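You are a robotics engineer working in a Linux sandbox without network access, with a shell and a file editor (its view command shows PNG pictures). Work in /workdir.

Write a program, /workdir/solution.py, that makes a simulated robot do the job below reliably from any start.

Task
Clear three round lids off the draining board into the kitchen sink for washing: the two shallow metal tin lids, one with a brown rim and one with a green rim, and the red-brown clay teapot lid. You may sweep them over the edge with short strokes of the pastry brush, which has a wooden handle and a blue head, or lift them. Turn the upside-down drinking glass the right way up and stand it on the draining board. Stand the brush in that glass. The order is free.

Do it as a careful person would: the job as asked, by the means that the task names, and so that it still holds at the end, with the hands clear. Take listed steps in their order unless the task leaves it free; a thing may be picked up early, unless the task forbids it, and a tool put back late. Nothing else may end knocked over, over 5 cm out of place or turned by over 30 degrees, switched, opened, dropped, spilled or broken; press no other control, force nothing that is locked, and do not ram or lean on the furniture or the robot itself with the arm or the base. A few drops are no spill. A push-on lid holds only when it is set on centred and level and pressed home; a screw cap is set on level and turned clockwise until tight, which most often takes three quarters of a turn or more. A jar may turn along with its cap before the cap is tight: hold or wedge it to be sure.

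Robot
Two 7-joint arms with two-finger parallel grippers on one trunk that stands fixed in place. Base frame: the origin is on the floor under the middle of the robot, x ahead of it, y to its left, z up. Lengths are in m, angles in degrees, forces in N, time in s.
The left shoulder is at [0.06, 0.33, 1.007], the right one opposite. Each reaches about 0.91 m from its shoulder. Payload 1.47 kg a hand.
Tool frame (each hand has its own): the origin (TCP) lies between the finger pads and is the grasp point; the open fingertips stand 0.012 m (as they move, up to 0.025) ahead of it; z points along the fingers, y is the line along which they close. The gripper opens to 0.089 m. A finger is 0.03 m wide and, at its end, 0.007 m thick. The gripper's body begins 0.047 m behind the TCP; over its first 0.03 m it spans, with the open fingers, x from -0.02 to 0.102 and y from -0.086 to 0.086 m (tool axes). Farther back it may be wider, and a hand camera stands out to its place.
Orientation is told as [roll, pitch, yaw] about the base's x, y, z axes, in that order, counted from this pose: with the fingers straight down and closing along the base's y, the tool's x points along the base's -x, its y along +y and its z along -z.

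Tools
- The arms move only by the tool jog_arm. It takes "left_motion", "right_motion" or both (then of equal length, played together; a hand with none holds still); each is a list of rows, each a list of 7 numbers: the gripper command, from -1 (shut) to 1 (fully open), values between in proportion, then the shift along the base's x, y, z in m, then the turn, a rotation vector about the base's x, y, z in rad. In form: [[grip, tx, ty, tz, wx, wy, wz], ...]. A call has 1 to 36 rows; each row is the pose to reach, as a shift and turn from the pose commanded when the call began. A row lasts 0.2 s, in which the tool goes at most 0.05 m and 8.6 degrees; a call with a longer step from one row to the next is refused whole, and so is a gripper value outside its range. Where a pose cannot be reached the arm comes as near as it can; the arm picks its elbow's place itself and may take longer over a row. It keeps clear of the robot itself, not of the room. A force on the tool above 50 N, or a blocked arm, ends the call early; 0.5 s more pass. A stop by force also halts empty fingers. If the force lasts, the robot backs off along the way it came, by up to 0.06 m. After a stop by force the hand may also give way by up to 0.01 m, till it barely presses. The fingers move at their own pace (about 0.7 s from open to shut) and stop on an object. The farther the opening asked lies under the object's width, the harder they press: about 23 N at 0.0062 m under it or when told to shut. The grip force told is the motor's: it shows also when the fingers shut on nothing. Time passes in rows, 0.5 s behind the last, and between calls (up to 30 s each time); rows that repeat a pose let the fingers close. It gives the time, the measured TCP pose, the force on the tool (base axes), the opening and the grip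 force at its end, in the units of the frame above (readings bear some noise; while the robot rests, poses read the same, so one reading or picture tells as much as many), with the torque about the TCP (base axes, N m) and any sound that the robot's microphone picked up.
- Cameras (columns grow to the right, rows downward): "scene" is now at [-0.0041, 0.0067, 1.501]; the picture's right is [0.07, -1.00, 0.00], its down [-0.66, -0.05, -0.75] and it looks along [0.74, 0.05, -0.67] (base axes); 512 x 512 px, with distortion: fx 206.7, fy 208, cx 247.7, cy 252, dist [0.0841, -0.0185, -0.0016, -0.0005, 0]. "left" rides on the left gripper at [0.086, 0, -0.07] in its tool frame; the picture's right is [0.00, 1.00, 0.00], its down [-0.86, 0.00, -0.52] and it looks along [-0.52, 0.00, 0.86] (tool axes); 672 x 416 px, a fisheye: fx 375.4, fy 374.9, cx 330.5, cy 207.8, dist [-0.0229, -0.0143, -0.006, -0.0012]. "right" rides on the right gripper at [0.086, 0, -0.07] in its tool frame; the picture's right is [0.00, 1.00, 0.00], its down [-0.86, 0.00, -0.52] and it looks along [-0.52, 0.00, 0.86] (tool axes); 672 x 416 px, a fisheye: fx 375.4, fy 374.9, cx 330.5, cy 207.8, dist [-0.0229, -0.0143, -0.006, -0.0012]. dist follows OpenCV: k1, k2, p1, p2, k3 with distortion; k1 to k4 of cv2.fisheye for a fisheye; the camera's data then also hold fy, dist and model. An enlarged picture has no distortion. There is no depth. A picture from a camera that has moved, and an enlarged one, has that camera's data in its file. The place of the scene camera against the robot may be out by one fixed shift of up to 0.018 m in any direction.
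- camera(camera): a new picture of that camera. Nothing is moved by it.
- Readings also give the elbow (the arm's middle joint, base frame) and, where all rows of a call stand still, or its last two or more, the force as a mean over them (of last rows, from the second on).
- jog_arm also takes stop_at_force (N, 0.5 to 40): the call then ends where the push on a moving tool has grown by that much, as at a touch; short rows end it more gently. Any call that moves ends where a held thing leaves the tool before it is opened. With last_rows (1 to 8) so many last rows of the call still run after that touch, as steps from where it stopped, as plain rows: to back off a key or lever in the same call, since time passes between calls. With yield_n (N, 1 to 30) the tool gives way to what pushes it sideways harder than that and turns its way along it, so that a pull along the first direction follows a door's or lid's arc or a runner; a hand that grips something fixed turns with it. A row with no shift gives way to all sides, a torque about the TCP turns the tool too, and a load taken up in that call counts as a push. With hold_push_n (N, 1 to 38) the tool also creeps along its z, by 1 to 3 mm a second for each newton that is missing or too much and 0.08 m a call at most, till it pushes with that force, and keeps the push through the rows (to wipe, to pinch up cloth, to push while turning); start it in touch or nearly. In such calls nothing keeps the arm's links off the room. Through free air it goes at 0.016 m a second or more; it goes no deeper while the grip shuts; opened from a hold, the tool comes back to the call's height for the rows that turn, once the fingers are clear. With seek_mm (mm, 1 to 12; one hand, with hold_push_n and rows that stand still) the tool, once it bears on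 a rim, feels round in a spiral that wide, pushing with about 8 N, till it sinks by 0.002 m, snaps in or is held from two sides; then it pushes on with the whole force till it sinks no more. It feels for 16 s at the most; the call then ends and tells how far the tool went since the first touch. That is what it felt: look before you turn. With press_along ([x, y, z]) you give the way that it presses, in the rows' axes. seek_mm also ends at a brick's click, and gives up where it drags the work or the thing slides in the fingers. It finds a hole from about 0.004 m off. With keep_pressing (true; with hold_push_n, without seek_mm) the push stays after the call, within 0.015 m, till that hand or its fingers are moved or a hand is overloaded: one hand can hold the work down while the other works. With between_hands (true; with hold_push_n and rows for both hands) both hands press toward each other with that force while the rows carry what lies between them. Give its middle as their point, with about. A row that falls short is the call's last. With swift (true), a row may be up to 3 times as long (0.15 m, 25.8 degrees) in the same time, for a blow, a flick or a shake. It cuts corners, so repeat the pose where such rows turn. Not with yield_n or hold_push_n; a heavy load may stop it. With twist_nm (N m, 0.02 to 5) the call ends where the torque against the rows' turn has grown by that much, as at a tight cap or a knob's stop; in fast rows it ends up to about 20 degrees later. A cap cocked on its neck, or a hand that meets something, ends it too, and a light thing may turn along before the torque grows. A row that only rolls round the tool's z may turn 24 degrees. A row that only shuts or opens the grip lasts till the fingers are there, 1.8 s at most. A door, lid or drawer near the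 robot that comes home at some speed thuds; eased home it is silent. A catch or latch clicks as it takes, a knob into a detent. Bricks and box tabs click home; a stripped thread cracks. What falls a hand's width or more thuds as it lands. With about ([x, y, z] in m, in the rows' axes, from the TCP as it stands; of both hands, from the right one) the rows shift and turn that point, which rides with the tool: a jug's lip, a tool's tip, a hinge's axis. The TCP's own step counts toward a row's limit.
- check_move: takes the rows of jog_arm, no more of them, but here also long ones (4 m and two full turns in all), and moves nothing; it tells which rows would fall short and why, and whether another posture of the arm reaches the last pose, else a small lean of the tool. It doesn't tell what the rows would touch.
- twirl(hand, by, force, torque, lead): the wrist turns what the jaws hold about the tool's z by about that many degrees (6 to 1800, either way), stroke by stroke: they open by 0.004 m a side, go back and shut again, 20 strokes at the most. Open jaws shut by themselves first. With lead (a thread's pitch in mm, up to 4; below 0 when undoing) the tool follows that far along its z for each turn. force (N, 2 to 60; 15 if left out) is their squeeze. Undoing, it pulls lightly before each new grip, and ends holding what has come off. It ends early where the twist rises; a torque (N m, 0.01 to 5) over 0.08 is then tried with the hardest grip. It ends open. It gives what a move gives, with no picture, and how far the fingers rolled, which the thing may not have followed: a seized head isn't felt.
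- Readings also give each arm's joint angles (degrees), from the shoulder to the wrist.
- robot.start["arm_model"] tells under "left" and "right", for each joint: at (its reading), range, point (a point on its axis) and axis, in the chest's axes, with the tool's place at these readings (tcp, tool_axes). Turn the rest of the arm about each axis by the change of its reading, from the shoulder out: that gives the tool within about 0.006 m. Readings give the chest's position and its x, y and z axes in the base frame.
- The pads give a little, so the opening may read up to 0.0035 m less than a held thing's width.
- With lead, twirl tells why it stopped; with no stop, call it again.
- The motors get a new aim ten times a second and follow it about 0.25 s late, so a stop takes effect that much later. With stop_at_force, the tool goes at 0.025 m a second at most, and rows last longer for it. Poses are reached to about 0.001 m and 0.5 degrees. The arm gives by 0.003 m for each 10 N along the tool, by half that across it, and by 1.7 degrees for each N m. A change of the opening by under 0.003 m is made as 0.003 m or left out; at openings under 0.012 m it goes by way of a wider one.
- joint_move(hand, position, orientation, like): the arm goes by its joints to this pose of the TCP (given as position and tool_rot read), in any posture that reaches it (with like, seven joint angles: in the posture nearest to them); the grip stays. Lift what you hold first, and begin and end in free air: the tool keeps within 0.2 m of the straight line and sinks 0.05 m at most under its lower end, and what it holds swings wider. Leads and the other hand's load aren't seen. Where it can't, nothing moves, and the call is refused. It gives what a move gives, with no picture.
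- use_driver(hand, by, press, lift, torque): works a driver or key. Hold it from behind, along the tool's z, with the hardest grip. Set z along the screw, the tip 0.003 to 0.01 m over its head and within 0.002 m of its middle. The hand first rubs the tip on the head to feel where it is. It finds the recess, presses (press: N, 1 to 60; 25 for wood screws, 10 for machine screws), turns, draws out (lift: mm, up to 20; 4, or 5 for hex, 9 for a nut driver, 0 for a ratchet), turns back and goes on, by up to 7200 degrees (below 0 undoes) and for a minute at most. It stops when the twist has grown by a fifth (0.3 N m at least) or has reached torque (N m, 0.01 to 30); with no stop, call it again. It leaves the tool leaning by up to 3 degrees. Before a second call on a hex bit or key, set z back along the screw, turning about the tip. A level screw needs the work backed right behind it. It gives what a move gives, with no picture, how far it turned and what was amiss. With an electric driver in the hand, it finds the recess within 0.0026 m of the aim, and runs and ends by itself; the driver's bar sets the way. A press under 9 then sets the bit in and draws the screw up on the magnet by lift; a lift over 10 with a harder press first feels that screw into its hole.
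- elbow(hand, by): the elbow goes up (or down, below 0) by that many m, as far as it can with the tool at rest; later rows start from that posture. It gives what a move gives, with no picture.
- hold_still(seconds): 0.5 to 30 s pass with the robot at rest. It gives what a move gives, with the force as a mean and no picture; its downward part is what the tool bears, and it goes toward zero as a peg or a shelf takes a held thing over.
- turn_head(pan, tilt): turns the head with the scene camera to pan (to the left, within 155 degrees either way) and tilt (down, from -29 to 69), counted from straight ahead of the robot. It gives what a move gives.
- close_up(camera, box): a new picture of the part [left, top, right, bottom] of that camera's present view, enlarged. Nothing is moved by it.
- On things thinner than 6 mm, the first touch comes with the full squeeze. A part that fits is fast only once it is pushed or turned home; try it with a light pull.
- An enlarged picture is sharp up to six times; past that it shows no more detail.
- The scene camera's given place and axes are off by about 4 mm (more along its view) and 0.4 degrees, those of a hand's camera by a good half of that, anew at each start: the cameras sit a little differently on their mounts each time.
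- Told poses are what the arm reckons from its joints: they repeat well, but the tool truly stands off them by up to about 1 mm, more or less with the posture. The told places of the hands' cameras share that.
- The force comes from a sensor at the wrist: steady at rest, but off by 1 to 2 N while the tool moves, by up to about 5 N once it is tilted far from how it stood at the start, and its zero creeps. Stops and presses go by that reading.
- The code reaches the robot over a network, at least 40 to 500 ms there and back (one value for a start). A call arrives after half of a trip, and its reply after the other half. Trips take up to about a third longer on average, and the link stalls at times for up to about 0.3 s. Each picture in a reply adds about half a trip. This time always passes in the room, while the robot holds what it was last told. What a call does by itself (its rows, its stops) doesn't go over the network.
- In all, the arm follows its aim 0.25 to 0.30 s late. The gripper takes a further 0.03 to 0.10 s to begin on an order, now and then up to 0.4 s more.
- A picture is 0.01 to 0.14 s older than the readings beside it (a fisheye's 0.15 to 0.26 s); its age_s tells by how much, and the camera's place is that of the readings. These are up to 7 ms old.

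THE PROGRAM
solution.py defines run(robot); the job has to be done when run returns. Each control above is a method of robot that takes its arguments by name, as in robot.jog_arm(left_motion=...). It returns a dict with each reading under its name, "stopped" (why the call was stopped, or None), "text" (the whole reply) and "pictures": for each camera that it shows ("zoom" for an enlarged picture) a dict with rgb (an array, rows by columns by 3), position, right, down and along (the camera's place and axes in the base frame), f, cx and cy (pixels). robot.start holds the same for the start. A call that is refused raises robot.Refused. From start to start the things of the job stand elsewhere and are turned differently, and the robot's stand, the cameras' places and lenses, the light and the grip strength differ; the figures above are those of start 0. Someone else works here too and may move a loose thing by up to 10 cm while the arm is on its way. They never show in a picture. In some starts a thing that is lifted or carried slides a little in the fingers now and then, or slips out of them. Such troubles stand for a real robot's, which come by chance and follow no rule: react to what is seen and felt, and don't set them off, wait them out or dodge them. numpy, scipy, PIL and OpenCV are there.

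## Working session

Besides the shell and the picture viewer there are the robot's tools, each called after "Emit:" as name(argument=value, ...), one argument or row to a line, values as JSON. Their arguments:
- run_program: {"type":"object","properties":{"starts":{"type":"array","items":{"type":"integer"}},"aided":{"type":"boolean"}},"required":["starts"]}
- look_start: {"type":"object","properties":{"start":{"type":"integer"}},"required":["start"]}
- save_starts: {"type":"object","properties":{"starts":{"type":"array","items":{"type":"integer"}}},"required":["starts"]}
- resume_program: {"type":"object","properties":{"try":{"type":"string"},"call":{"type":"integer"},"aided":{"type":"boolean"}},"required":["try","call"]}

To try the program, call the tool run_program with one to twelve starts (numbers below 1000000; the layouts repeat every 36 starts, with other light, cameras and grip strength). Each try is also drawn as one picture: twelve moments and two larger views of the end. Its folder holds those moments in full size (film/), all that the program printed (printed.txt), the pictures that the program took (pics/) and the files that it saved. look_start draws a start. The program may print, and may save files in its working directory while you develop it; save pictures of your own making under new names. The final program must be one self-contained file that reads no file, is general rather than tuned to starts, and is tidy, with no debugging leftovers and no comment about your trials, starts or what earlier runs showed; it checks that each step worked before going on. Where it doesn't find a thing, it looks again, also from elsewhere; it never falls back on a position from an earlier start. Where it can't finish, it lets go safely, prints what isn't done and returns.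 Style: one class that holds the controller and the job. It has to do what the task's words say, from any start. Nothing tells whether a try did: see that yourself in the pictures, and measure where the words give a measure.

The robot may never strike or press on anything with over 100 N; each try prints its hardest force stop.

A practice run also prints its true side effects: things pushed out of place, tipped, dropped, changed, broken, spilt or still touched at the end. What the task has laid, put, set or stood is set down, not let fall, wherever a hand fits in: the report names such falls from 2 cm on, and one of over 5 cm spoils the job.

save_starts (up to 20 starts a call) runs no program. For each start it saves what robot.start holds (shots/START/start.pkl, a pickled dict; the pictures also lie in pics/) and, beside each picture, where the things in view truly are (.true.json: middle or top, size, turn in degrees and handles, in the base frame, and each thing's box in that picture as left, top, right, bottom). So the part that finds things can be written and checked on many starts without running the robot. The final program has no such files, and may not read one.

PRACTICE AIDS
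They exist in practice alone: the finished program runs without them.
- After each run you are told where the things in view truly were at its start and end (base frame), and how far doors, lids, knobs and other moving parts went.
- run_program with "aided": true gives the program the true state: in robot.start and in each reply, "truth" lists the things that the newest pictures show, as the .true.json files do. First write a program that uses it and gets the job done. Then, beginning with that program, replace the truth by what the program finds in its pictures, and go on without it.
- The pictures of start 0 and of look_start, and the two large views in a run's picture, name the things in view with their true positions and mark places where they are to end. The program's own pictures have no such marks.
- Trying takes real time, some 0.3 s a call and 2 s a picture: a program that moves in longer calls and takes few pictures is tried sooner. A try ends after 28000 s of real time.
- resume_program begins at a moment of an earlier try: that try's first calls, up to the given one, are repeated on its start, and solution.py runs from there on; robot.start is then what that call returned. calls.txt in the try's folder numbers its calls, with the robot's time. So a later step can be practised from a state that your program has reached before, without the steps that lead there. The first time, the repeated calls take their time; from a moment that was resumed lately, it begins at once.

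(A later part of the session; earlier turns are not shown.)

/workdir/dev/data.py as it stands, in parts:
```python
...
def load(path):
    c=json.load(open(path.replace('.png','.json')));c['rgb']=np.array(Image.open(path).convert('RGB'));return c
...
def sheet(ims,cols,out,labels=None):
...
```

Emit:
run_program(
  starts=[60,62,66,69,70,71,77,81,85,88,109,129],
)

```text
start 60: the program ran to its end; ended at 326 s after 173 calls; force stops 0; side effects: none; picture: runs/023_start60/film.png
truly, at the start (base frame, m): coffee bean tin lid middle [0.608, 0.041, 0.858], turned 90.0 degrees; kitchen sink middle [0.775, -0.27, 0.746], turned -90.0 degrees; ground coffee tin lid middle [0.644, 0.196, 0.858], turned 93.0 degrees; teapot lid middle [0.742, 0.062, 0.867], turned 110.0 degrees; drinking glass middle [0.83, 0.255, 0.902], turned -90.0 degrees; draining board top [0.66, 0.13, 0.852], turned -90.0 degrees; pastry brush middle [0.855, 0.394, 0.857], turned 178.0 degrees
truly, at the end (base frame, m): coffee bean tin lid middle [0.723, -0.389, 0.689], turned 46.0 degrees; kitchen sink middle [0.775, -0.27, 0.746], turned -90.0 degrees; ground coffee tin lid middle [0.721, -0.159, 0.689], turned 52.0 degrees; teapot lid middle [0.721, -0.275, 0.698], turned 121.0 degrees; drinking glass middle [0.649, 0.127, 0.902], turned -52.0 degrees; draining board top [0.66, 0.13, 0.852], turned -90.0 degrees; pastry brush middle [0.66, 0.094, 0.962], turned 105.0 degrees; microwave door middle [0.631, -0.822, 1.046], turned to 0.0 degrees (shut 0.0, open 95.0); gas stove knob middle [0.59, 0.512, 0.736], turned to 0.0 degrees (shut 0.0, open 150.0)
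truly, parts that move: gas stove knob turns from 0 (shut) to 150 (open) degrees: 0 at the start, 0 to 0 on the way, 0 at the end; microwave door turns from 0 (shut) to 95 (open) degrees: 0 at the start, 0 to 0 on the way, 0 at the end; sink unit cutlery drawer slides from 0 (shut) to 389 (open) mm: 0 at the start, 0 to 0 on the way, 0 at the end; sink unit cupboard left door turns from 0 (shut) to 100 (open) degrees: 0 at the start, 0 to 0 on the way, 0 at the end; cold water tap turns from 0 (shut) to 120 (open) degrees: 0 at the start, 0 to 0 on the way, 0 at the end; hot water tap turns from 0 (shut) to 120 (open) degrees: 0 at the start, 0 to 0 on the way, 0 at the end; sink unit cupboard right door turns from 0 (shut) to 100 (open) degrees: 0 at the start, 0 to 0 on the way, 0 at the end; gas cock turns from 0 (shut) to 90 (open) degrees: 0 at the start, 0 to 0 on the way, 0 at the end
Done: the lids are in the sink and the brush stands in the upright glass.

start 62: the program ran to its end; ended at 302 s after 151 calls; force stops 0; side effects: none; picture: runs/023_start62/film.png
truly, at the start (base frame, m): coffee bean tin lid middle [0.575, 0.012, 0.858], turned 29.0 degrees; kitchen sink middle [0.775, -0.32, 0.746], turned -90.0 degrees; ground coffee tin lid middle [0.573, 0.166, 0.858], turned 9.0 degrees; teapot lid middle [0.768, 0.015, 0.867], turned 172.0 degrees; drinking glass middle [0.83, 0.205, 0.902], turned -90.0 degrees; draining board top [0.66, 0.08, 0.852], turned -90.0 degrees; pastry brush middle [0.693, 0.184, 0.858], turned 99.0 degrees
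truly, at the end (base frame, m): coffee bean tin lid middle [0.723, -0.439, 0.689], turned -13.0 degrees; kitchen sink middle [0.775, -0.32, 0.746], turned -90.0 degrees; ground coffee tin lid middle [0.722, -0.322, 0.689], turned -37.0 degrees; teapot lid middle [0.724, -0.207, 0.698], turned 145.0 degrees; drinking glass middle [0.626, 0.038, 0.902], turned -69.0 degrees; draining board top [0.66, 0.08, 0.852], turned -90.0 degrees; pastry brush middle [0.64, 0.006, 0.962], turned 111.0 degrees; gas stove knob middle [0.59, 0.462, 0.736], turned to 0.0 degrees (shut 0.0, open 150.0); kettle lid middle [0.658, 0.769, 0.905], turned to -0.0 degrees (shut 0.0, open 82.0); frying pan middle [0.71, 0.545, 0.843], turned 170.0 degrees
truly, parts that move: gas stove knob turns from 0 (shut) to 150 (open) degrees: 0 at the start, 0 to 0 on the way, 0 at the end; kettle lid turns from 0 (shut) to 82 (open) degrees: -0 at the start, -0 to -0 on the way, -0 at the end; sink unit cutlery drawer slides from 0 (shut) to 389 (open) mm: 0 at the start, 0 to 0 on the way, 0 at the end; sink unit cupboard left door turns from 0 (shut) to 100 (open) degrees: 0 at the start, 0 to 0 on the way, 0 at the end; cold water tap turns from 0 (shut) to 120 (open) degrees: 0 at the start, 0 to 0 on the way, 0 at the end; microwave door turns from 0 (shut) to 95 (open) degrees: 0 at the start, 0 to 0 on the way, 0 at the end; hot water tap turns from 0 (shut) to 120 (open) degrees: 0 at the start, 0 to 0 on the way, 0 at the end; sink unit cupboard right door turns from 0 (shut) to 100 (open) degrees: 0 at the start, 0 to 0 on the way, 0 at the end
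Done: the lids are in the sink and the brush stands in the upright glass.

start 66: the program ran to its end; ended at 316 s after 163 calls; force stops 0; side effects: none; picture: runs/023_start66/film.png
truly, at the start (base frame, m): coffee bean tin lid middle [0.615, 0.001, 0.858], turned 71.0 degrees; kitchen sink middle [0.775, -0.32, 0.746], turned -90.0 degrees; ground coffee tin lid middle [0.557, 0.159, 0.858], turned -130.0 degrees; teapot lid middle [0.763, 0.032, 0.867], turned -27.0 degrees; drinking glass middle [0.83, 0.205, 0.902], turned -90.0 degrees; draining board top [0.66, 0.08, 0.852], turned -90.0 degrees; pastry brush middle [0.727, 0.287, 0.857], turned -96.0 degrees
truly, at the end (base frame, m): coffee bean tin lid middle [0.726, -0.438, 0.689], turned 22.0 degrees; kitchen sink middle [0.775, -0.32, 0.746], turned -90.0 degrees; ground coffee tin lid middle [0.726, -0.324, 0.689], turned -179.0 degrees; teapot lid middle [0.722, -0.209, 0.698], turned -58.0 degrees; drinking glass middle [0.631, 0.04, 0.902], turned -77.0 degrees; draining board top [0.66, 0.08, 0.852], turned -90.0 degrees; pastry brush middle [0.647, 0.012, 0.956], turned 121.0 degrees; gas stove knob middle [0.59, 0.462, 0.736], turned to 0.0 degrees (shut 0.0, open 150.0); kettle lid middle [0.658, 0.769, 0.905], turned to -0.0 degrees (shut 0.0, open 82.0); frying pan middle [0.71, 0.545, 0.843], turned 170.0 degrees
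truly, parts that move: gas stove knob turns from 0 (shut) to 150 (open) degrees: 0 at the start, 0 to 0 on the way, 0 at the end; kettle lid turns from 0 (shut) to 82 (open) degrees: -0 at the start, -0 to -0 on the way, -0 at the end; sink unit cutlery drawer slides from 0 (shut) to 389 (open) mm: 0 at the start, 0 to 0 on the way, 0 at the end; cold water tap turns from 0 (shut) to 120 (open) degrees: 0 at the start, 0 to 0 on the way, 0 at the end; microwave door turns from 0 (shut) to 95 (open) degrees: 0 at the start, 0 to 0 on the way, 0 at the end; hot water tap turns from 0 (shut) to 120 (open) degrees: 0 at the start, 0 to 0 on the way, 0 at the end; sink unit cupboard right door turns from 0 (shut) to 100 (open) degrees: 0 at the start, 0 to 0 on the way, 0 at the end; sink unit cupboard left door turns from 0 (shut) to 100 (open) degrees: 0 at the start, 0 to 0 on the way, 0 at the end
A step went wrong: the left hand missed the teapot lid.
Done: the lids are in the sink and the brush stands in the upright glass.

start 69: the program ran to its end; ended at 253 s after 125 calls; force stops 0; side effects: none; picture: runs/023_start69/film.png
truly, at the start (base frame, m): coffee bean tin lid middle [0.58, 0.032, 0.858], turned -4.0 degrees; kitchen sink middle [0.775, -0.32, 0.746], turned -90.0 degrees; ground coffee tin lid middle [0.559, 0.149, 0.858], turned -87.0 degrees; teapot lid middle [0.759, 0.008, 0.867], turned -69.0 degrees; drinking glass middle [0.83, 0.205, 0.902], turned -90.0 degrees; draining board top [0.66, 0.08, 0.852], turned -90.0 degrees; pastry brush middle [0.616, 0.285, 0.858], turned -38.0 degrees
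truly, at the end (base frame, m): coffee bean tin lid middle [0.726, -0.438, 0.689], turned -48.0 degrees; kitchen sink middle [0.775, -0.32, 0.746], turned -90.0 degrees; ground coffee tin lid middle [0.725, -0.323, 0.689], turned -127.0 degrees; teapot lid middle [0.723, -0.208, 0.698], turned -83.0 degrees; drinking glass middle [0.655, 0.04, 0.902], turned -77.0 degrees; draining board top [0.66, 0.08, 0.852], turned -90.0 degrees; pastry brush middle [0.674, 0.011, 0.961], turned 116.0 degrees; gas stove knob middle [0.59, 0.462, 0.736], turned to 0.0 degrees (shut 0.0, open 150.0); frying pan middle [0.71, 0.545, 0.843], turned 170.0 degrees; kettle lid middle [0.658, 0.769, 0.905], turned to -0.0 degrees (shut 0.0, open 82.0)
truly, parts that move: gas stove knob turns from 0 (shut) to 150 (open) degrees: 0 at the start, 0 to 0 on the way, 0 at the end; kettle lid turns from 0 (shut) to 82 (open) degrees: -0 at the start, -0 to -0 on the way, -0 at the end; sink unit cutlery drawer slides from 0 (shut) to 389 (open) mm: 0 at the start, 0 to 0 on the way, 0 at the end; cold water tap turns from 0 (shut) to 120 (open) degrees: 0 at the start, 0 to 0 on the way, 0 at the end; microwave door turns from 0 (shut) to 95 (open) degrees: 0 at the start, 0 to 0 on the way, 0 at the end; hot water tap turns from 0 (shut) to 120 (open) degrees: 0 at the start, 0 to 0 on the way, 0 at the end; sink unit cupboard right door turns from 0 (shut) to 100 (open) degrees: 0 at the start, 0 to 0 on the way, 0 at the end; sink unit cupboard left door turns from 0 (shut) to 100 (open) degrees: 0 at the start, 0 to 0 on the way, 0 at the end
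Done: the lids are in the sink and the brush stands in the upright glass.

start 70: the program ran to its end; ended at 301 s after 149 calls; force stops 0; side effects: none; picture: runs/023_start70/film.png
truly, at the start (base frame, m): coffee bean tin lid middle [0.554, 0.024, 0.858], turned -23.0 degrees; kitchen sink middle [0.775, -0.32, 0.746], turned -90.0 degrees; ground coffee tin lid middle [0.6, 0.15, 0.858], turned -90.0 degrees; teapot lid middle [0.72, 0.104, 0.867], turned -104.0 degrees; drinking glass middle [0.83, 0.205, 0.902], turned -90.0 degrees; draining board top [0.66, 0.08, 0.852], turned -90.0 degrees; pastry brush middle [0.765, 0.344, 0.857], turned -18.0 degrees
truly, at the end (base frame, m): coffee bean tin lid middle [0.719, -0.441, 0.689], turned -77.0 degrees; kitchen sink middle [0.775, -0.32, 0.746], turned -90.0 degrees; ground coffee tin lid middle [0.719, -0.325, 0.689], turned -134.0 degrees; teapot lid middle [0.72, -0.21, 0.698], turned -134.0 degrees; drinking glass middle [0.646, 0.076, 0.902], turned -73.0 degrees; draining board top [0.66, 0.08, 0.852], turned -90.0 degrees; pastry brush middle [0.66, 0.046, 0.956], turned 116.0 degrees; gas stove knob middle [0.59, 0.462, 0.736], turned to 0.0 degrees (shut 0.0, open 150.0); kettle lid middle [0.658, 0.769, 0.905], turned to -0.0 degrees (shut 0.0, open 82.0); frying pan middle [0.71, 0.545, 0.843], turned 170.0 degrees
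truly, parts that move: gas stove knob turns from 0 (shut) to 150 (open) degrees: 0 at the start, 0 to 0 on the way, 0 at the end; kettle lid turns from 0 (shut) to 82 (open) degrees: -0 at the start, -0 to -0 on the way, -0 at the end; sink unit cutlery drawer slides from 0 (shut) to 389 (open) mm: 0 at the start, 0 to 0 on the way, 0 at the end; sink unit cupboard left door turns from 0 (shut) to 100 (open) degrees: 0 at the start, 0 to 0 on the way, 0 at the end; cold water tap turns from 0 (shut) to 120 (open) degrees: 0 at the start, 0 to 0 on the way, 0 at the end; microwave door turns from 0 (shut) to 95 (open) degrees: 0 at the start, 0 to 0 on the way, 0 at the end; hot water tap turns from 0 (shut) to 120 (open) degrees: 0 at the start, 0 to 0 on the way, 0 at the end; sink unit cupboard right door turns from 0 (shut) to 100 (open) degrees: 0 at the start, 0 to 0 on the way, 0 at the end
A step went wrong: the left hand no longer holds the brush.
Done: the lids are in the sink and the brush stands in the upright glass.

start 71: the program ran to its end; ended at 366 s after 161 calls; force stops 0; side effects: none; picture: runs/023_start71/film.png
truly, at the start (base frame, m): coffee bean tin lid middle [0.594, 0.005, 0.858], turned -120.0 degrees; kitchen sink middle [0.775, -0.32, 0.746], turned -90.0 degrees; ground coffee tin lid middle [0.6, 0.15, 0.858], turned -90.0 degrees; teapot lid middle [0.737, -0.003, 0.867], turned 110.0 degrees; drinking glass middle [0.83, 0.205, 0.902], turned -90.0 degrees; draining board top [0.66, 0.08, 0.852], turned -90.0 degrees; pastry brush middle [0.737, 0.237, 0.857], turned -97.0 degrees
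truly, at the end (base frame, m): coffee bean tin lid middle [0.725, -0.432, 0.689], turned -162.0 degrees; kitchen sink middle [0.775, -0.32, 0.746], turned -90.0 degrees; ground coffee tin lid middle [0.724, -0.202, 0.689], turned -111.0 degrees; teapot lid middle [0.726, -0.316, 0.698], turned 85.0 degrees; drinking glass middle [0.625, 0.044, 0.902], turned -76.0 degrees; draining board top [0.66, 0.08, 0.852], turned -90.0 degrees; pastry brush middle [0.639, 0.014, 0.956], turned 117.0 degrees; gas stove knob middle [0.59, 0.462, 0.736], turned to 0.0 degrees (shut 0.0, open 150.0); kettle lid middle [0.658, 0.769, 0.905], turned to -0.0 degrees (shut 0.0, open 82.0); frying pan middle [0.71, 0.545, 0.843], turned 170.0 degrees
truly, parts that move: gas stove knob turns from 0 (shut) to 150 (open) degrees: 0 at the start, 0 to 0 on the way, 0 at the end; kettle lid turns from 0 (shut) to 82 (open) degrees: -0 at the start, -0 to -0 on the way, -0 at the end; sink unit cutlery drawer slides from 0 (shut) to 389 (open) mm: 0 at the start, 0 to 0 on the way, 0 at the end; sink unit cupboard left door turns from 0 (shut) to 100 (open) degrees: 0 at the start, 0 to 0 on the way, 0 at the end; cold water tap turns from 0 (shut) to 120 (open) degrees: 0 at the start, 0 to 0 on the way, 0 at the end; microwave door turns from 0 (shut) to 95 (open) degrees: 0 at the start, 0 to 0 on the way, 0 at the end; hot water tap turns from 0 (shut) to 120 (open) degrees: 0 at the start, 0 to 0 on the way, 0 at the end; sink unit cupboard right door turns from 0 (shut) to 100 (open) degrees: 0 at the start, 0 to 0 on the way, 0 at the end
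A step went wrong: the right hand missed the tin lid.
A step went wrong: the left hand no longer holds the brush.
A step went wrong: the left hand no longer holds the brush.
Done: the lids are in the sink and the brush stands in the upright glass.

start 77: the program ran to its end; ended at 349 s after 172 calls; force stops 0; side effects: none; picture: runs/023_start77/film.png
truly, at the start (base frame, m): coffee bean tin lid middle [0.588, 0.049, 0.858], turned -161.0 degrees; kitchen sink middle [0.775, -0.27, 0.746], turned -90.0 degrees; ground coffee tin lid middle [0.623, 0.223, 0.858], turned 47.0 degrees; teapot lid middle [0.759, 0.059, 0.867], turned -13.0 degrees; drinking glass middle [0.83, 0.255, 0.902], turned -90.0 degrees; draining board top [0.66, 0.13, 0.852], turned -90.0 degrees; pastry brush middle [0.605, 0.331, 0.857], turned 6.0 degrees
truly, at the end (base frame, m): coffee bean tin lid middle [0.701, -0.378, 0.689], turned 130.0 degrees; kitchen sink middle [0.775, -0.27, 0.746], turned -90.0 degrees; ground coffee tin lid middle [0.725, -0.16, 0.689], turned -36.0 degrees; teapot lid middle [0.726, -0.273, 0.698], turned -2.0 degrees; drinking glass middle [0.653, 0.127, 0.902], turned -71.0 degrees; draining board top [0.66, 0.13, 0.852], turned -90.0 degrees; pastry brush middle [0.669, 0.095, 0.963], turned 111.0 degrees; microwave door middle [0.631, -0.822, 1.046], turned to 0.0 degrees (shut 0.0, open 95.0); gas stove knob middle [0.59, 0.512, 0.736], turned to 0.0 degrees (shut 0.0, open 150.0)
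truly, parts that move: gas stove knob turns from 0 (shut) to 150 (open) degrees: 0 at the start, 0 to 0 on the way, 0 at the end; microwave door turns from 0 (shut) to 95 (open) degrees: 0 at the start, 0 to 0 on the way, 0 at the end; sink unit cutlery drawer slides from 0 (shut) to 389 (open) mm: 0 at the start, 0 to 0 on the way, 0 at the end; sink unit cupboard left door turns from 0 (shut) to 100 (open) degrees: 0 at the start, 0 to 0 on the way, 0 at the end; cold water tap turns from 0 (shut) to 120 (open) degrees: 0 at the start, 0 to 0 on the way, 0 at the end; hot water tap turns from 0 (shut) to 120 (open) degrees: 0 at the start, 0 to 0 on the way, 0 at the end; sink unit cupboard right door turns from 0 (shut) to 100 (open) degrees: 0 at the start, 0 to 0 on the way, 0 at the end; gas cock turns from 0 (shut) to 90 (open) degrees: 0 at the start, 0 to 0 on the way, 0 at the end
A step went wrong: the right hand no longer holds the tin lid.
A step went wrong: the right hand no longer holds the tin lid.
Done: the lids are in the sink and the brush stands in the upright glass.

start 81: the program ran to its end; ended at 402 s after 184 calls; force stops 0; side effects: none; picture: runs/023_start81/film.png
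truly, at the start (base frame, m): coffee bean tin lid middle [0.565, 0.005, 0.858], turned -176.0 degrees; kitchen sink middle [0.775, -0.32, 0.746], turned -90.0 degrees; ground coffee tin lid middle [0.667, 0.171, 0.858], turned 159.0 degrees; teapot lid middle [0.755, -0.003, 0.867], turned -41.0 degrees; drinking glass middle [0.83, 0.205, 0.902], turned -90.0 degrees; draining board top [0.66, 0.08, 0.852], turned -90.0 degrees; pastry brush middle [0.638, 0.291, 0.858], turned -1.0 degrees
truly, at the end (base frame, m): coffee bean tin lid middle [0.72, -0.439, 0.689], turned 141.0 degrees; kitchen sink middle [0.775, -0.32, 0.746], turned -90.0 degrees; ground coffee tin lid middle [0.72, -0.21, 0.689], turned -147.0 degrees; teapot lid middle [0.72, -0.323, 0.698], turned -20.0 degrees; drinking glass middle [0.645, 0.076, 0.902], turned -74.0 degrees; draining board top [0.66, 0.08, 0.852], turned -90.0 degrees; pastry brush middle [0.657, 0.046, 0.956], turned 113.0 degrees; gas stove knob middle [0.59, 0.462, 0.736], turned to 0.0 degrees (shut 0.0, open 150.0); kettle lid middle [0.658, 0.769, 0.905], turned to -0.0 degrees (shut 0.0, open 82.0); frying pan middle [0.71, 0.545, 0.843], turned 170.0 degrees
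truly, parts that move: gas stove knob turns from 0 (shut) to 150 (open) degrees: 0 at the start, 0 to 0 on the way, 0 at the end; kettle lid turns from 0 (shut) to 82 (open) degrees: -0 at the start, -0 to -0 on the way, -0 at the end; sink unit cutlery drawer slides from 0 (shut) to 389 (open) mm: 0 at the start, 0 to 0 on the way, 0 at the end; sink unit cupboard left door turns from 0 (shut) to 100 (open) degrees: 0 at the start, 0 to 0 on the way, 0 at the end; cold water tap turns from 0 (shut) to 120 (open) degrees: 0 at the start, 0 to 0 on the way, 0 at the end; microwave door turns from 0 (shut) to 95 (open) degrees: 0 at the start, 0 to 0 on the way, 0 at the end; hot water tap turns from 0 (shut) to 120 (open) degrees: 0 at the start, 0 to 0 on the way, 0 at the end; sink unit cupboard right door turns from 0 (shut) to 100 (open) degrees: 0 at the start, 0 to 0 on the way, 0 at the end
A step went wrong: the right hand no longer holds the tin lid.
A step went wrong: the right hand met the glass too early.
Done: the lids are in the sink and the brush stands in the upright glass.

start 85: the program ran to its end; ended at 315 s after 148 calls; force stops 0; side effects: none; picture: runs/023_start85/film.png
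truly, at the start (base frame, m): coffee bean tin lid middle [0.647, 0.038, 0.858], turned 21.0 degrees; kitchen sink middle [0.775, -0.32, 0.746], turned -90.0 degrees; ground coffee tin lid middle [0.577, 0.176, 0.858], turned 76.0 degrees; teapot lid middle [0.765, 0.08, 0.867], turned -2.0 degrees; drinking glass middle [0.83, 0.205, 0.902], turned -90.0 degrees; draining board top [0.66, 0.08, 0.852], turned -90.0 degrees; pastry brush middle [0.794, 0.308, 0.858], turned 14.0 degrees
truly, at the end (base frame, m): coffee bean tin lid middle [0.722, -0.438, 0.689], turned -16.0 degrees; kitchen sink middle [0.775, -0.32, 0.746], turned -90.0 degrees; ground coffee tin lid middle [0.72, -0.321, 0.689], turned -9.0 degrees; teapot lid middle [0.723, -0.207, 0.698], turned -33.0 degrees; drinking glass middle [0.646, 0.077, 0.902], turned -75.0 degrees; draining board top [0.66, 0.08, 0.852], turned -90.0 degrees; pastry brush middle [0.659, 0.047, 0.956], turned 116.0 degrees; gas stove knob middle [0.59, 0.462, 0.736], turned to 0.0 degrees (shut 0.0, open 150.0); kettle lid middle [0.658, 0.769, 0.905], turned to -0.0 degrees (shut 0.0, open 82.0); frying pan middle [0.71, 0.545, 0.843], turned 170.0 degrees
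truly, parts that move: gas stove knob turns from 0 (shut) to 150 (open) degrees: 0 at the start, 0 to 0 on the way, 0 at the end; kettle lid turns from 0 (shut) to 82 (open) degrees: -0 at the start, -0 to -0 on the way, -0 at the end; sink unit cutlery drawer slides from 0 (shut) to 389 (open) mm: 0 at the start, 0 to 0 on the way, 0 at the end; cold water tap turns from 0 (shut) to 120 (open) degrees: 0 at the start, 0 to 0 on the way, 0 at the end; microwave door turns from 0 (shut) to 95 (open) degrees: 0 at the start, 0 to 0 on the way, 0 at the end; sink unit cupboard right door turns from 0 (shut) to 100 (open) degrees: 0 at the start, 0 to 0 on the way, 0 at the end; hot water tap turns from 0 (shut) to 120 (open) degrees: 0 at the start, 0 to 0 on the way, 0 at the end; sink unit cupboard left door turns from 0 (shut) to 100 (open) degrees: 0 at the start, 0 to 0 on the way, 0 at the end
A step went wrong: the left hand no longer holds the glass.
Done: the lids are in the sink and the brush stands in the upright glass.

start 88: the program ran to its end; ended at 287 s after 139 calls; force stops 0; side effects: none; picture: runs/023_start88/film.png
truly, at the start (base frame, m): coffee bean tin lid middle [0.551, -0.018, 0.858], turned 91.0 degrees; kitchen sink middle [0.775, -0.32, 0.746], turned -90.0 degrees; ground coffee tin lid middle [0.556, 0.141, 0.858], turned 6.0 degrees; teapot lid middle [0.759, 0.018, 0.867], turned 18.0 degrees; drinking glass middle [0.83, 0.205, 0.902], turned -90.0 degrees; draining board top [0.66, 0.08, 0.852], turned -90.0 degrees; pastry brush middle [0.742, 0.324, 0.857], turned 28.0 degrees
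truly, at the end (base frame, m): coffee bean tin lid middle [0.724, -0.445, 0.689], turned 46.0 degrees; kitchen sink middle [0.775, -0.32, 0.746], turned -90.0 degrees; ground coffee tin lid middle [0.724, -0.331, 0.689], turned -38.0 degrees; teapot lid middle [0.723, -0.215, 0.698], turned -10.0 degrees; drinking glass middle [0.651, 0.071, 0.902], turned -77.0 degrees; draining board top [0.66, 0.08, 0.852], turned -90.0 degrees; pastry brush middle [0.664, 0.04, 0.956], turned 116.0 degrees; gas stove knob middle [0.59, 0.462, 0.736], turned to 0.0 degrees (shut 0.0, open 150.0); kettle lid middle [0.658, 0.769, 0.905], turned to -0.0 degrees (shut 0.0, open 82.0); frying pan middle [0.71, 0.545, 0.843], turned 170.0 degrees
truly, parts that move: gas stove knob turns from 0 (shut) to 150 (open) degrees: 0 at the start, 0 to 0 on the way, 0 at the end; kettle lid turns from 0 (shut) to 82 (open) degrees: -0 at the start, -0 to -0 on the way, -0 at the end; sink unit cutlery drawer slides from 0 (shut) to 389 (open) mm: 0 at the start, 0 to 0 on the way, 0 at the end; sink unit cupboard left door turns from 0 (shut) to 100 (open) degrees: 0 at the start, 0 to 0 on the way, 0 at the end; cold water tap turns from 0 (shut) to 120 (open) degrees: 0 at the start, 0 to 0 on the way, 0 at the end; microwave door turns from 0 (shut) to 95 (open) degrees: 0 at the start, 0 to 0 on the way, 0 at the end; hot water tap turns from 0 (shut) to 120 (open) degrees: 0 at the start, 0 to 0 on the way, 0 at the end; sink unit cupboard right door turns from 0 (shut) to 100 (open) degrees: 0 at the start, 0 to 0 on the way, 0 at the end
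Done: the lids are in the sink and the brush stands in the upright glass.

start 109: the program ran to its end; ended at 273 s after 117 calls; force stops 0; side effects: none; picture: runs/023_start109/film.png
truly, at the start (base frame, m): coffee bean tin lid middle [0.581, 0.033, 0.858], turned 128.0 degrees; kitchen sink middle [0.775, -0.32, 0.746], turned -90.0 degrees; ground coffee tin lid middle [0.583, 0.16, 0.858], turned -105.0 degrees; teapot lid middle [0.725, 0.009, 0.867], turned -117.0 degrees; drinking glass middle [0.83, 0.205, 0.902], turned -90.0 degrees; draining board top [0.66, 0.08, 0.852], turned -90.0 degrees; pastry brush middle [0.718, 0.239, 0.858], turned -68.0 degrees
truly, at the end (base frame, m): coffee bean tin lid middle [0.724, -0.435, 0.689], turned 88.0 degrees; kitchen sink middle [0.775, -0.32, 0.746], turned -90.0 degrees; ground coffee tin lid middle [0.724, -0.204, 0.689], turned -136.0 degrees; teapot lid middle [0.725, -0.319, 0.698], turned -143.0 degrees; drinking glass middle [0.627, 0.04, 0.902], turned -73.0 degrees; draining board top [0.66, 0.08, 0.852], turned -90.0 degrees; pastry brush middle [0.641, 0.011, 0.956], turned 117.0 degrees; gas stove knob middle [0.59, 0.462, 0.736], turned to 0.0 degrees (shut 0.0, open 150.0); kettle lid middle [0.658, 0.769, 0.905], turned to -0.0 degrees (shut 0.0, open 82.0); frying pan middle [0.71, 0.545, 0.843], turned 170.0 degrees
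truly, parts that move: gas stove knob turns from 0 (shut) to 150 (open) degrees: 0 at the start, 0 to 0 on the way, 0 at the end; kettle lid turns from 0 (shut) to 82 (open) degrees: -0 at the start, -0 to -0 on the way, -0 at the end; sink unit cutlery drawer slides from 0 (shut) to 389 (open) mm: 0 at the start, 0 to 0 on the way, 0 at the end; cold water tap turns from 0 (shut) to 120 (open) degrees: 0 at the start, 0 to 0 on the way, 0 at the end; microwave door turns from 0 (shut) to 95 (open) degrees: 0 at the start, 0 to 0 on the way, 0 at the end; hot water tap turns from 0 (shut) to 120 (open) degrees: 0 at the start, 0 to 0 on the way, 0 at the end; sink unit cupboard right door turns from 0 (shut) to 100 (open) degrees: 0 at the start, 0 to 0 on the way, 0 at the end; sink unit cupboard left door turns from 0 (shut) to 100 (open) degrees: 0 at the start, 0 to 0 on the way, 0 at the end
Done: the lids are in the sink and the brush stands in the upright glass.

start 129: the program ran to its end; ended at 308 s after 148 calls; force stops 0; side effects: none; picture: runs/023_start129/film.png
truly, at the start (base frame, m): coffee bean tin lid middle [0.586, 0.052, 0.858], turned 148.0 degrees; kitchen sink middle [0.775, -0.27, 0.746], turned -90.0 degrees; ground coffee tin lid middle [0.66, 0.209, 0.858], turned 57.0 degrees; teapot lid middle [0.714, 0.031, 0.867], turned -85.0 degrees; drinking glass middle [0.83, 0.255, 0.902], turned -90.0 degrees; draining board top [0.66, 0.13, 0.852], turned -90.0 degrees; pastry brush middle [0.752, 0.382, 0.857], turned 29.0 degrees
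truly, at the end (base frame, m): coffee bean tin lid middle [0.722, -0.385, 0.689], turned 107.0 degrees; kitchen sink middle [0.775, -0.27, 0.746], turned -90.0 degrees; ground coffee tin lid middle [0.709, -0.158, 0.689], turned 37.0 degrees; teapot lid middle [0.722, -0.269, 0.698], turned -109.0 degrees; drinking glass middle [0.649, 0.131, 0.902], turned -73.0 degrees; draining board top [0.66, 0.13, 0.852], turned -90.0 degrees; pastry brush middle [0.673, 0.108, 0.956], turned 134.0 degrees; microwave door middle [0.631, -0.822, 1.046], turned to 0.0 degrees (shut 0.0, open 95.0); gas stove knob middle [0.59, 0.512, 0.736], turned to 0.0 degrees (shut 0.0, open 150.0)
truly, parts that move: gas stove knob turns from 0 (shut) to 150 (open) degrees: 0 at the start, 0 to 0 on the way, 0 at the end; microwave door turns from 0 (shut) to 95 (open) degrees: 0 at the start, 0 to 0 on the way, 0 at the end; sink unit cutlery drawer slides from 0 (shut) to 389 (open) mm: 0 at the start, 0 to 0 on the way, 0 at the end; sink unit cupboard left door turns from 0 (shut) to 100 (open) degrees: 0 at the start, 0 to 0 on the way, 0 at the end; cold water tap turns from 0 (shut) to 120 (open) degrees: 0 at the start, 0 to 0 on the way, 0 at the end; hot water tap turns from 0 (shut) to 120 (open) degrees: 0 at the start, 0 to 0 on the way, 0 at the end; sink unit cupboard right door turns from 0 (shut) to 100 (open) degrees: 0 at the start, 0 to 0 on the way, 0 at the end; gas cock turns from 0 (shut) to 90 (open) degrees: 0 at the start, 0 to 0 on the way, 0 at the end
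A step went wrong: the right hand missed the tin lid.
Done: the lids are in the sink and the brush stands in the upright glass.
```

```bash
cd /workdir/dev && cmp ../solution.py ../tmp/final_023.py && python - <<'E'
from data import *
ims=[];lab=[]
for s in [60,62,66,69,70,71,77,81,85,88,109,129]:
    P=sorted(glob.glob(f'/workdir/runs/023_start{s}/pics/*_zoom.png'))
    if not P: print('no pics',s);continue
    ims.append(load(P[-1])['rgb'][120:440,120:512]);lab.append(f'{s} {os.path.basename(P[-1])}')
sheet(ims,4,'/workdir/tmp/end23.png',lab)
E
for s in 81 85 77; do echo $s; ls ../runs/023_start$s/pics | grep png | tr '\n' ' '; echo; done
```

```text
81
000_left.png 000_right.png 000_scene.png 005_scene.png 006_zoom.png 007_zoom.png 008_zoom.png 010_left.png 013_zoom.png 017_right.png 033_right.png 038_zoom.png 042_right.png 058_right.png 063_zoom.png 068_right.png 083_zoom.png 085_right.png 100_right.png 105_zoom.png 108_left.png 110_left.png 138_zoom.png 140_left.png 166_zoom.png 170_left.png 172_left.png 174_left.png 179_zoom.png 197_zoom.png 199_left.png 201_left.png 213_zoom.png 216_zoom.png 223_zoom.png 
85
000_left.png 000_right.png 000_scene.png 005_scene.png 006_zoom.png 007_zoom.png 008_zoom.png 011_left.png 013_zoom.png 017_right.png 033_right.png 038_zoom.png 041_right.png 056_right.png 061_zoom.png 065_left.png 084_zoom.png 088_right.png 102_right.png 107_zoom.png 111_left.png 124_zoom.png 126_left.png 153_zoom.png 157_left.png 171_zoom.png 174_zoom.png 181_zoom.png 
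77
000_left.png 000_right.png 000_scene.png 005_scene.png 006_zoom.png 007_zoom.png 008_zoom.png 010_left.png 013_zoom.png 017_right.png 032_zoom.png 036_right.png 045_left.png 064_zoom.png 068_right.png 083_right.png 088_zoom.png 092_left.png 110_zoom.png 113_right.png 127_zoom.png 130_right.png 143_right.png 148_zoom.png 151_left.png 179_zoom.png 183_left.png 185_left.png 198_zoom.png 201_zoom.png 207_zoom.png 
```

View /workdir/tmp/end23.png

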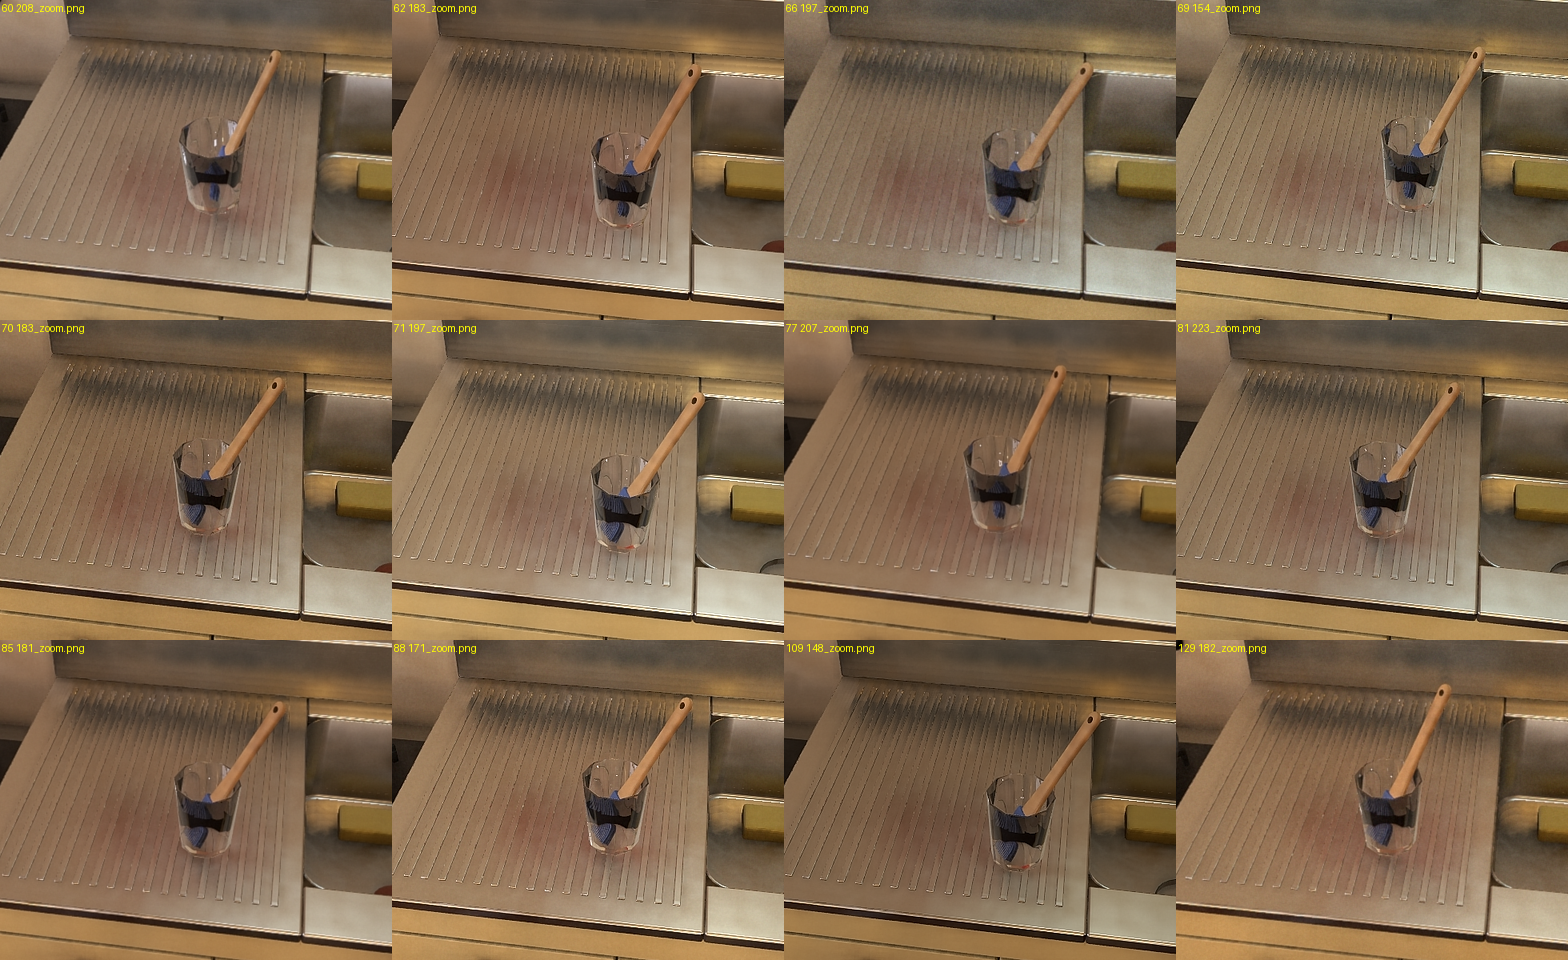

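```bash
cd /workdir/dev && python - <<'E'
from data import *
L=[(81,n) for n in('105_zoom','108_left','110_left','138_zoom')]+[(85,'107_zoom'),(85,'124_zoom'),(77,'032_zoom'),(77,'036_right'),(77,'127_zoom')]
sheet([load(f'/workdir/runs/023_start{s}/pics/{n}.png')['rgb'][:416] for s,n in L],3,'/workdir/tmp/inc.png',[f'{s} {n}' for s,n in L])
E
sed -n 88,116p ../runs/023_start81/calls.txt | tr '\n' ';'
```

```text
88 164.0 s jog_arm;89 167.9 s jog_arm;90 169.7 s jog_arm;91 170.9 s jog_arm;92 173.8 s jog_arm;93 181.7 s jog_arm;94 185.6 s jog_arm;95 187.9 s jog_arm;96 192.2 s jog_arm;97 193.3 s jog_arm;98 196.0 s jog_arm;99 198.7 s joint_move;100 199.6 s jog_arm;101 207.7 s jog_arm;102 211.7 s jog_arm;103 214.6 s jog_arm;104 215.8 s jog_arm;105 217.3 s jog_arm;106 219.0 s jog_arm;107 220.5 s jog_arm;108 223.6 s joint_move;109 223.8 s close_up;110 228.8 s jog_arm;111 229.0 s camera;112 231.2 s jog_arm;113 233.3 s jog_arm;114 237.0 s jog_arm;115 239.1 s jog_arm;116 240.2 s jog_arm;
```

View /workdir/tmp/inc.png

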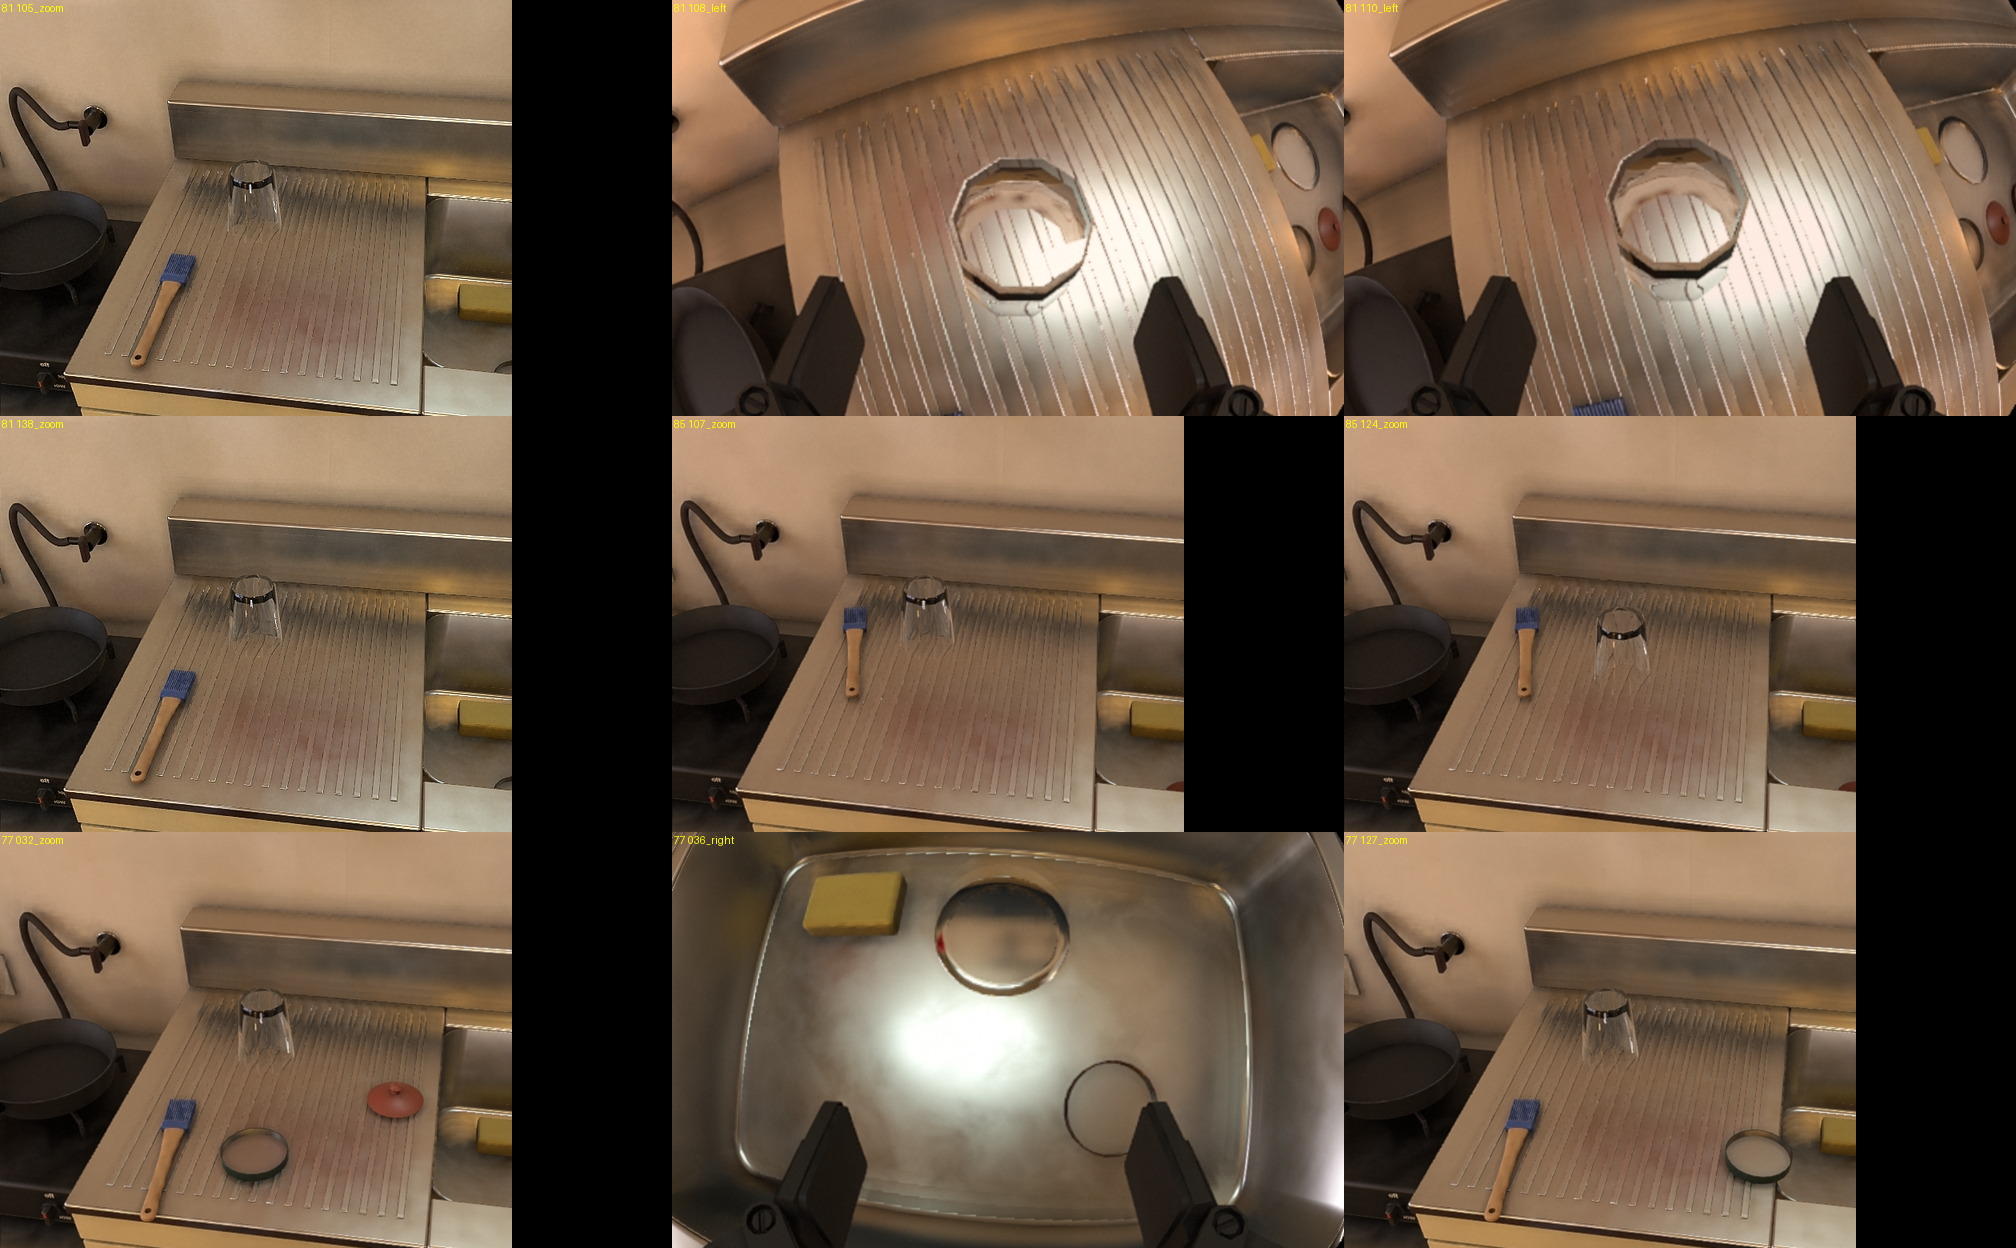

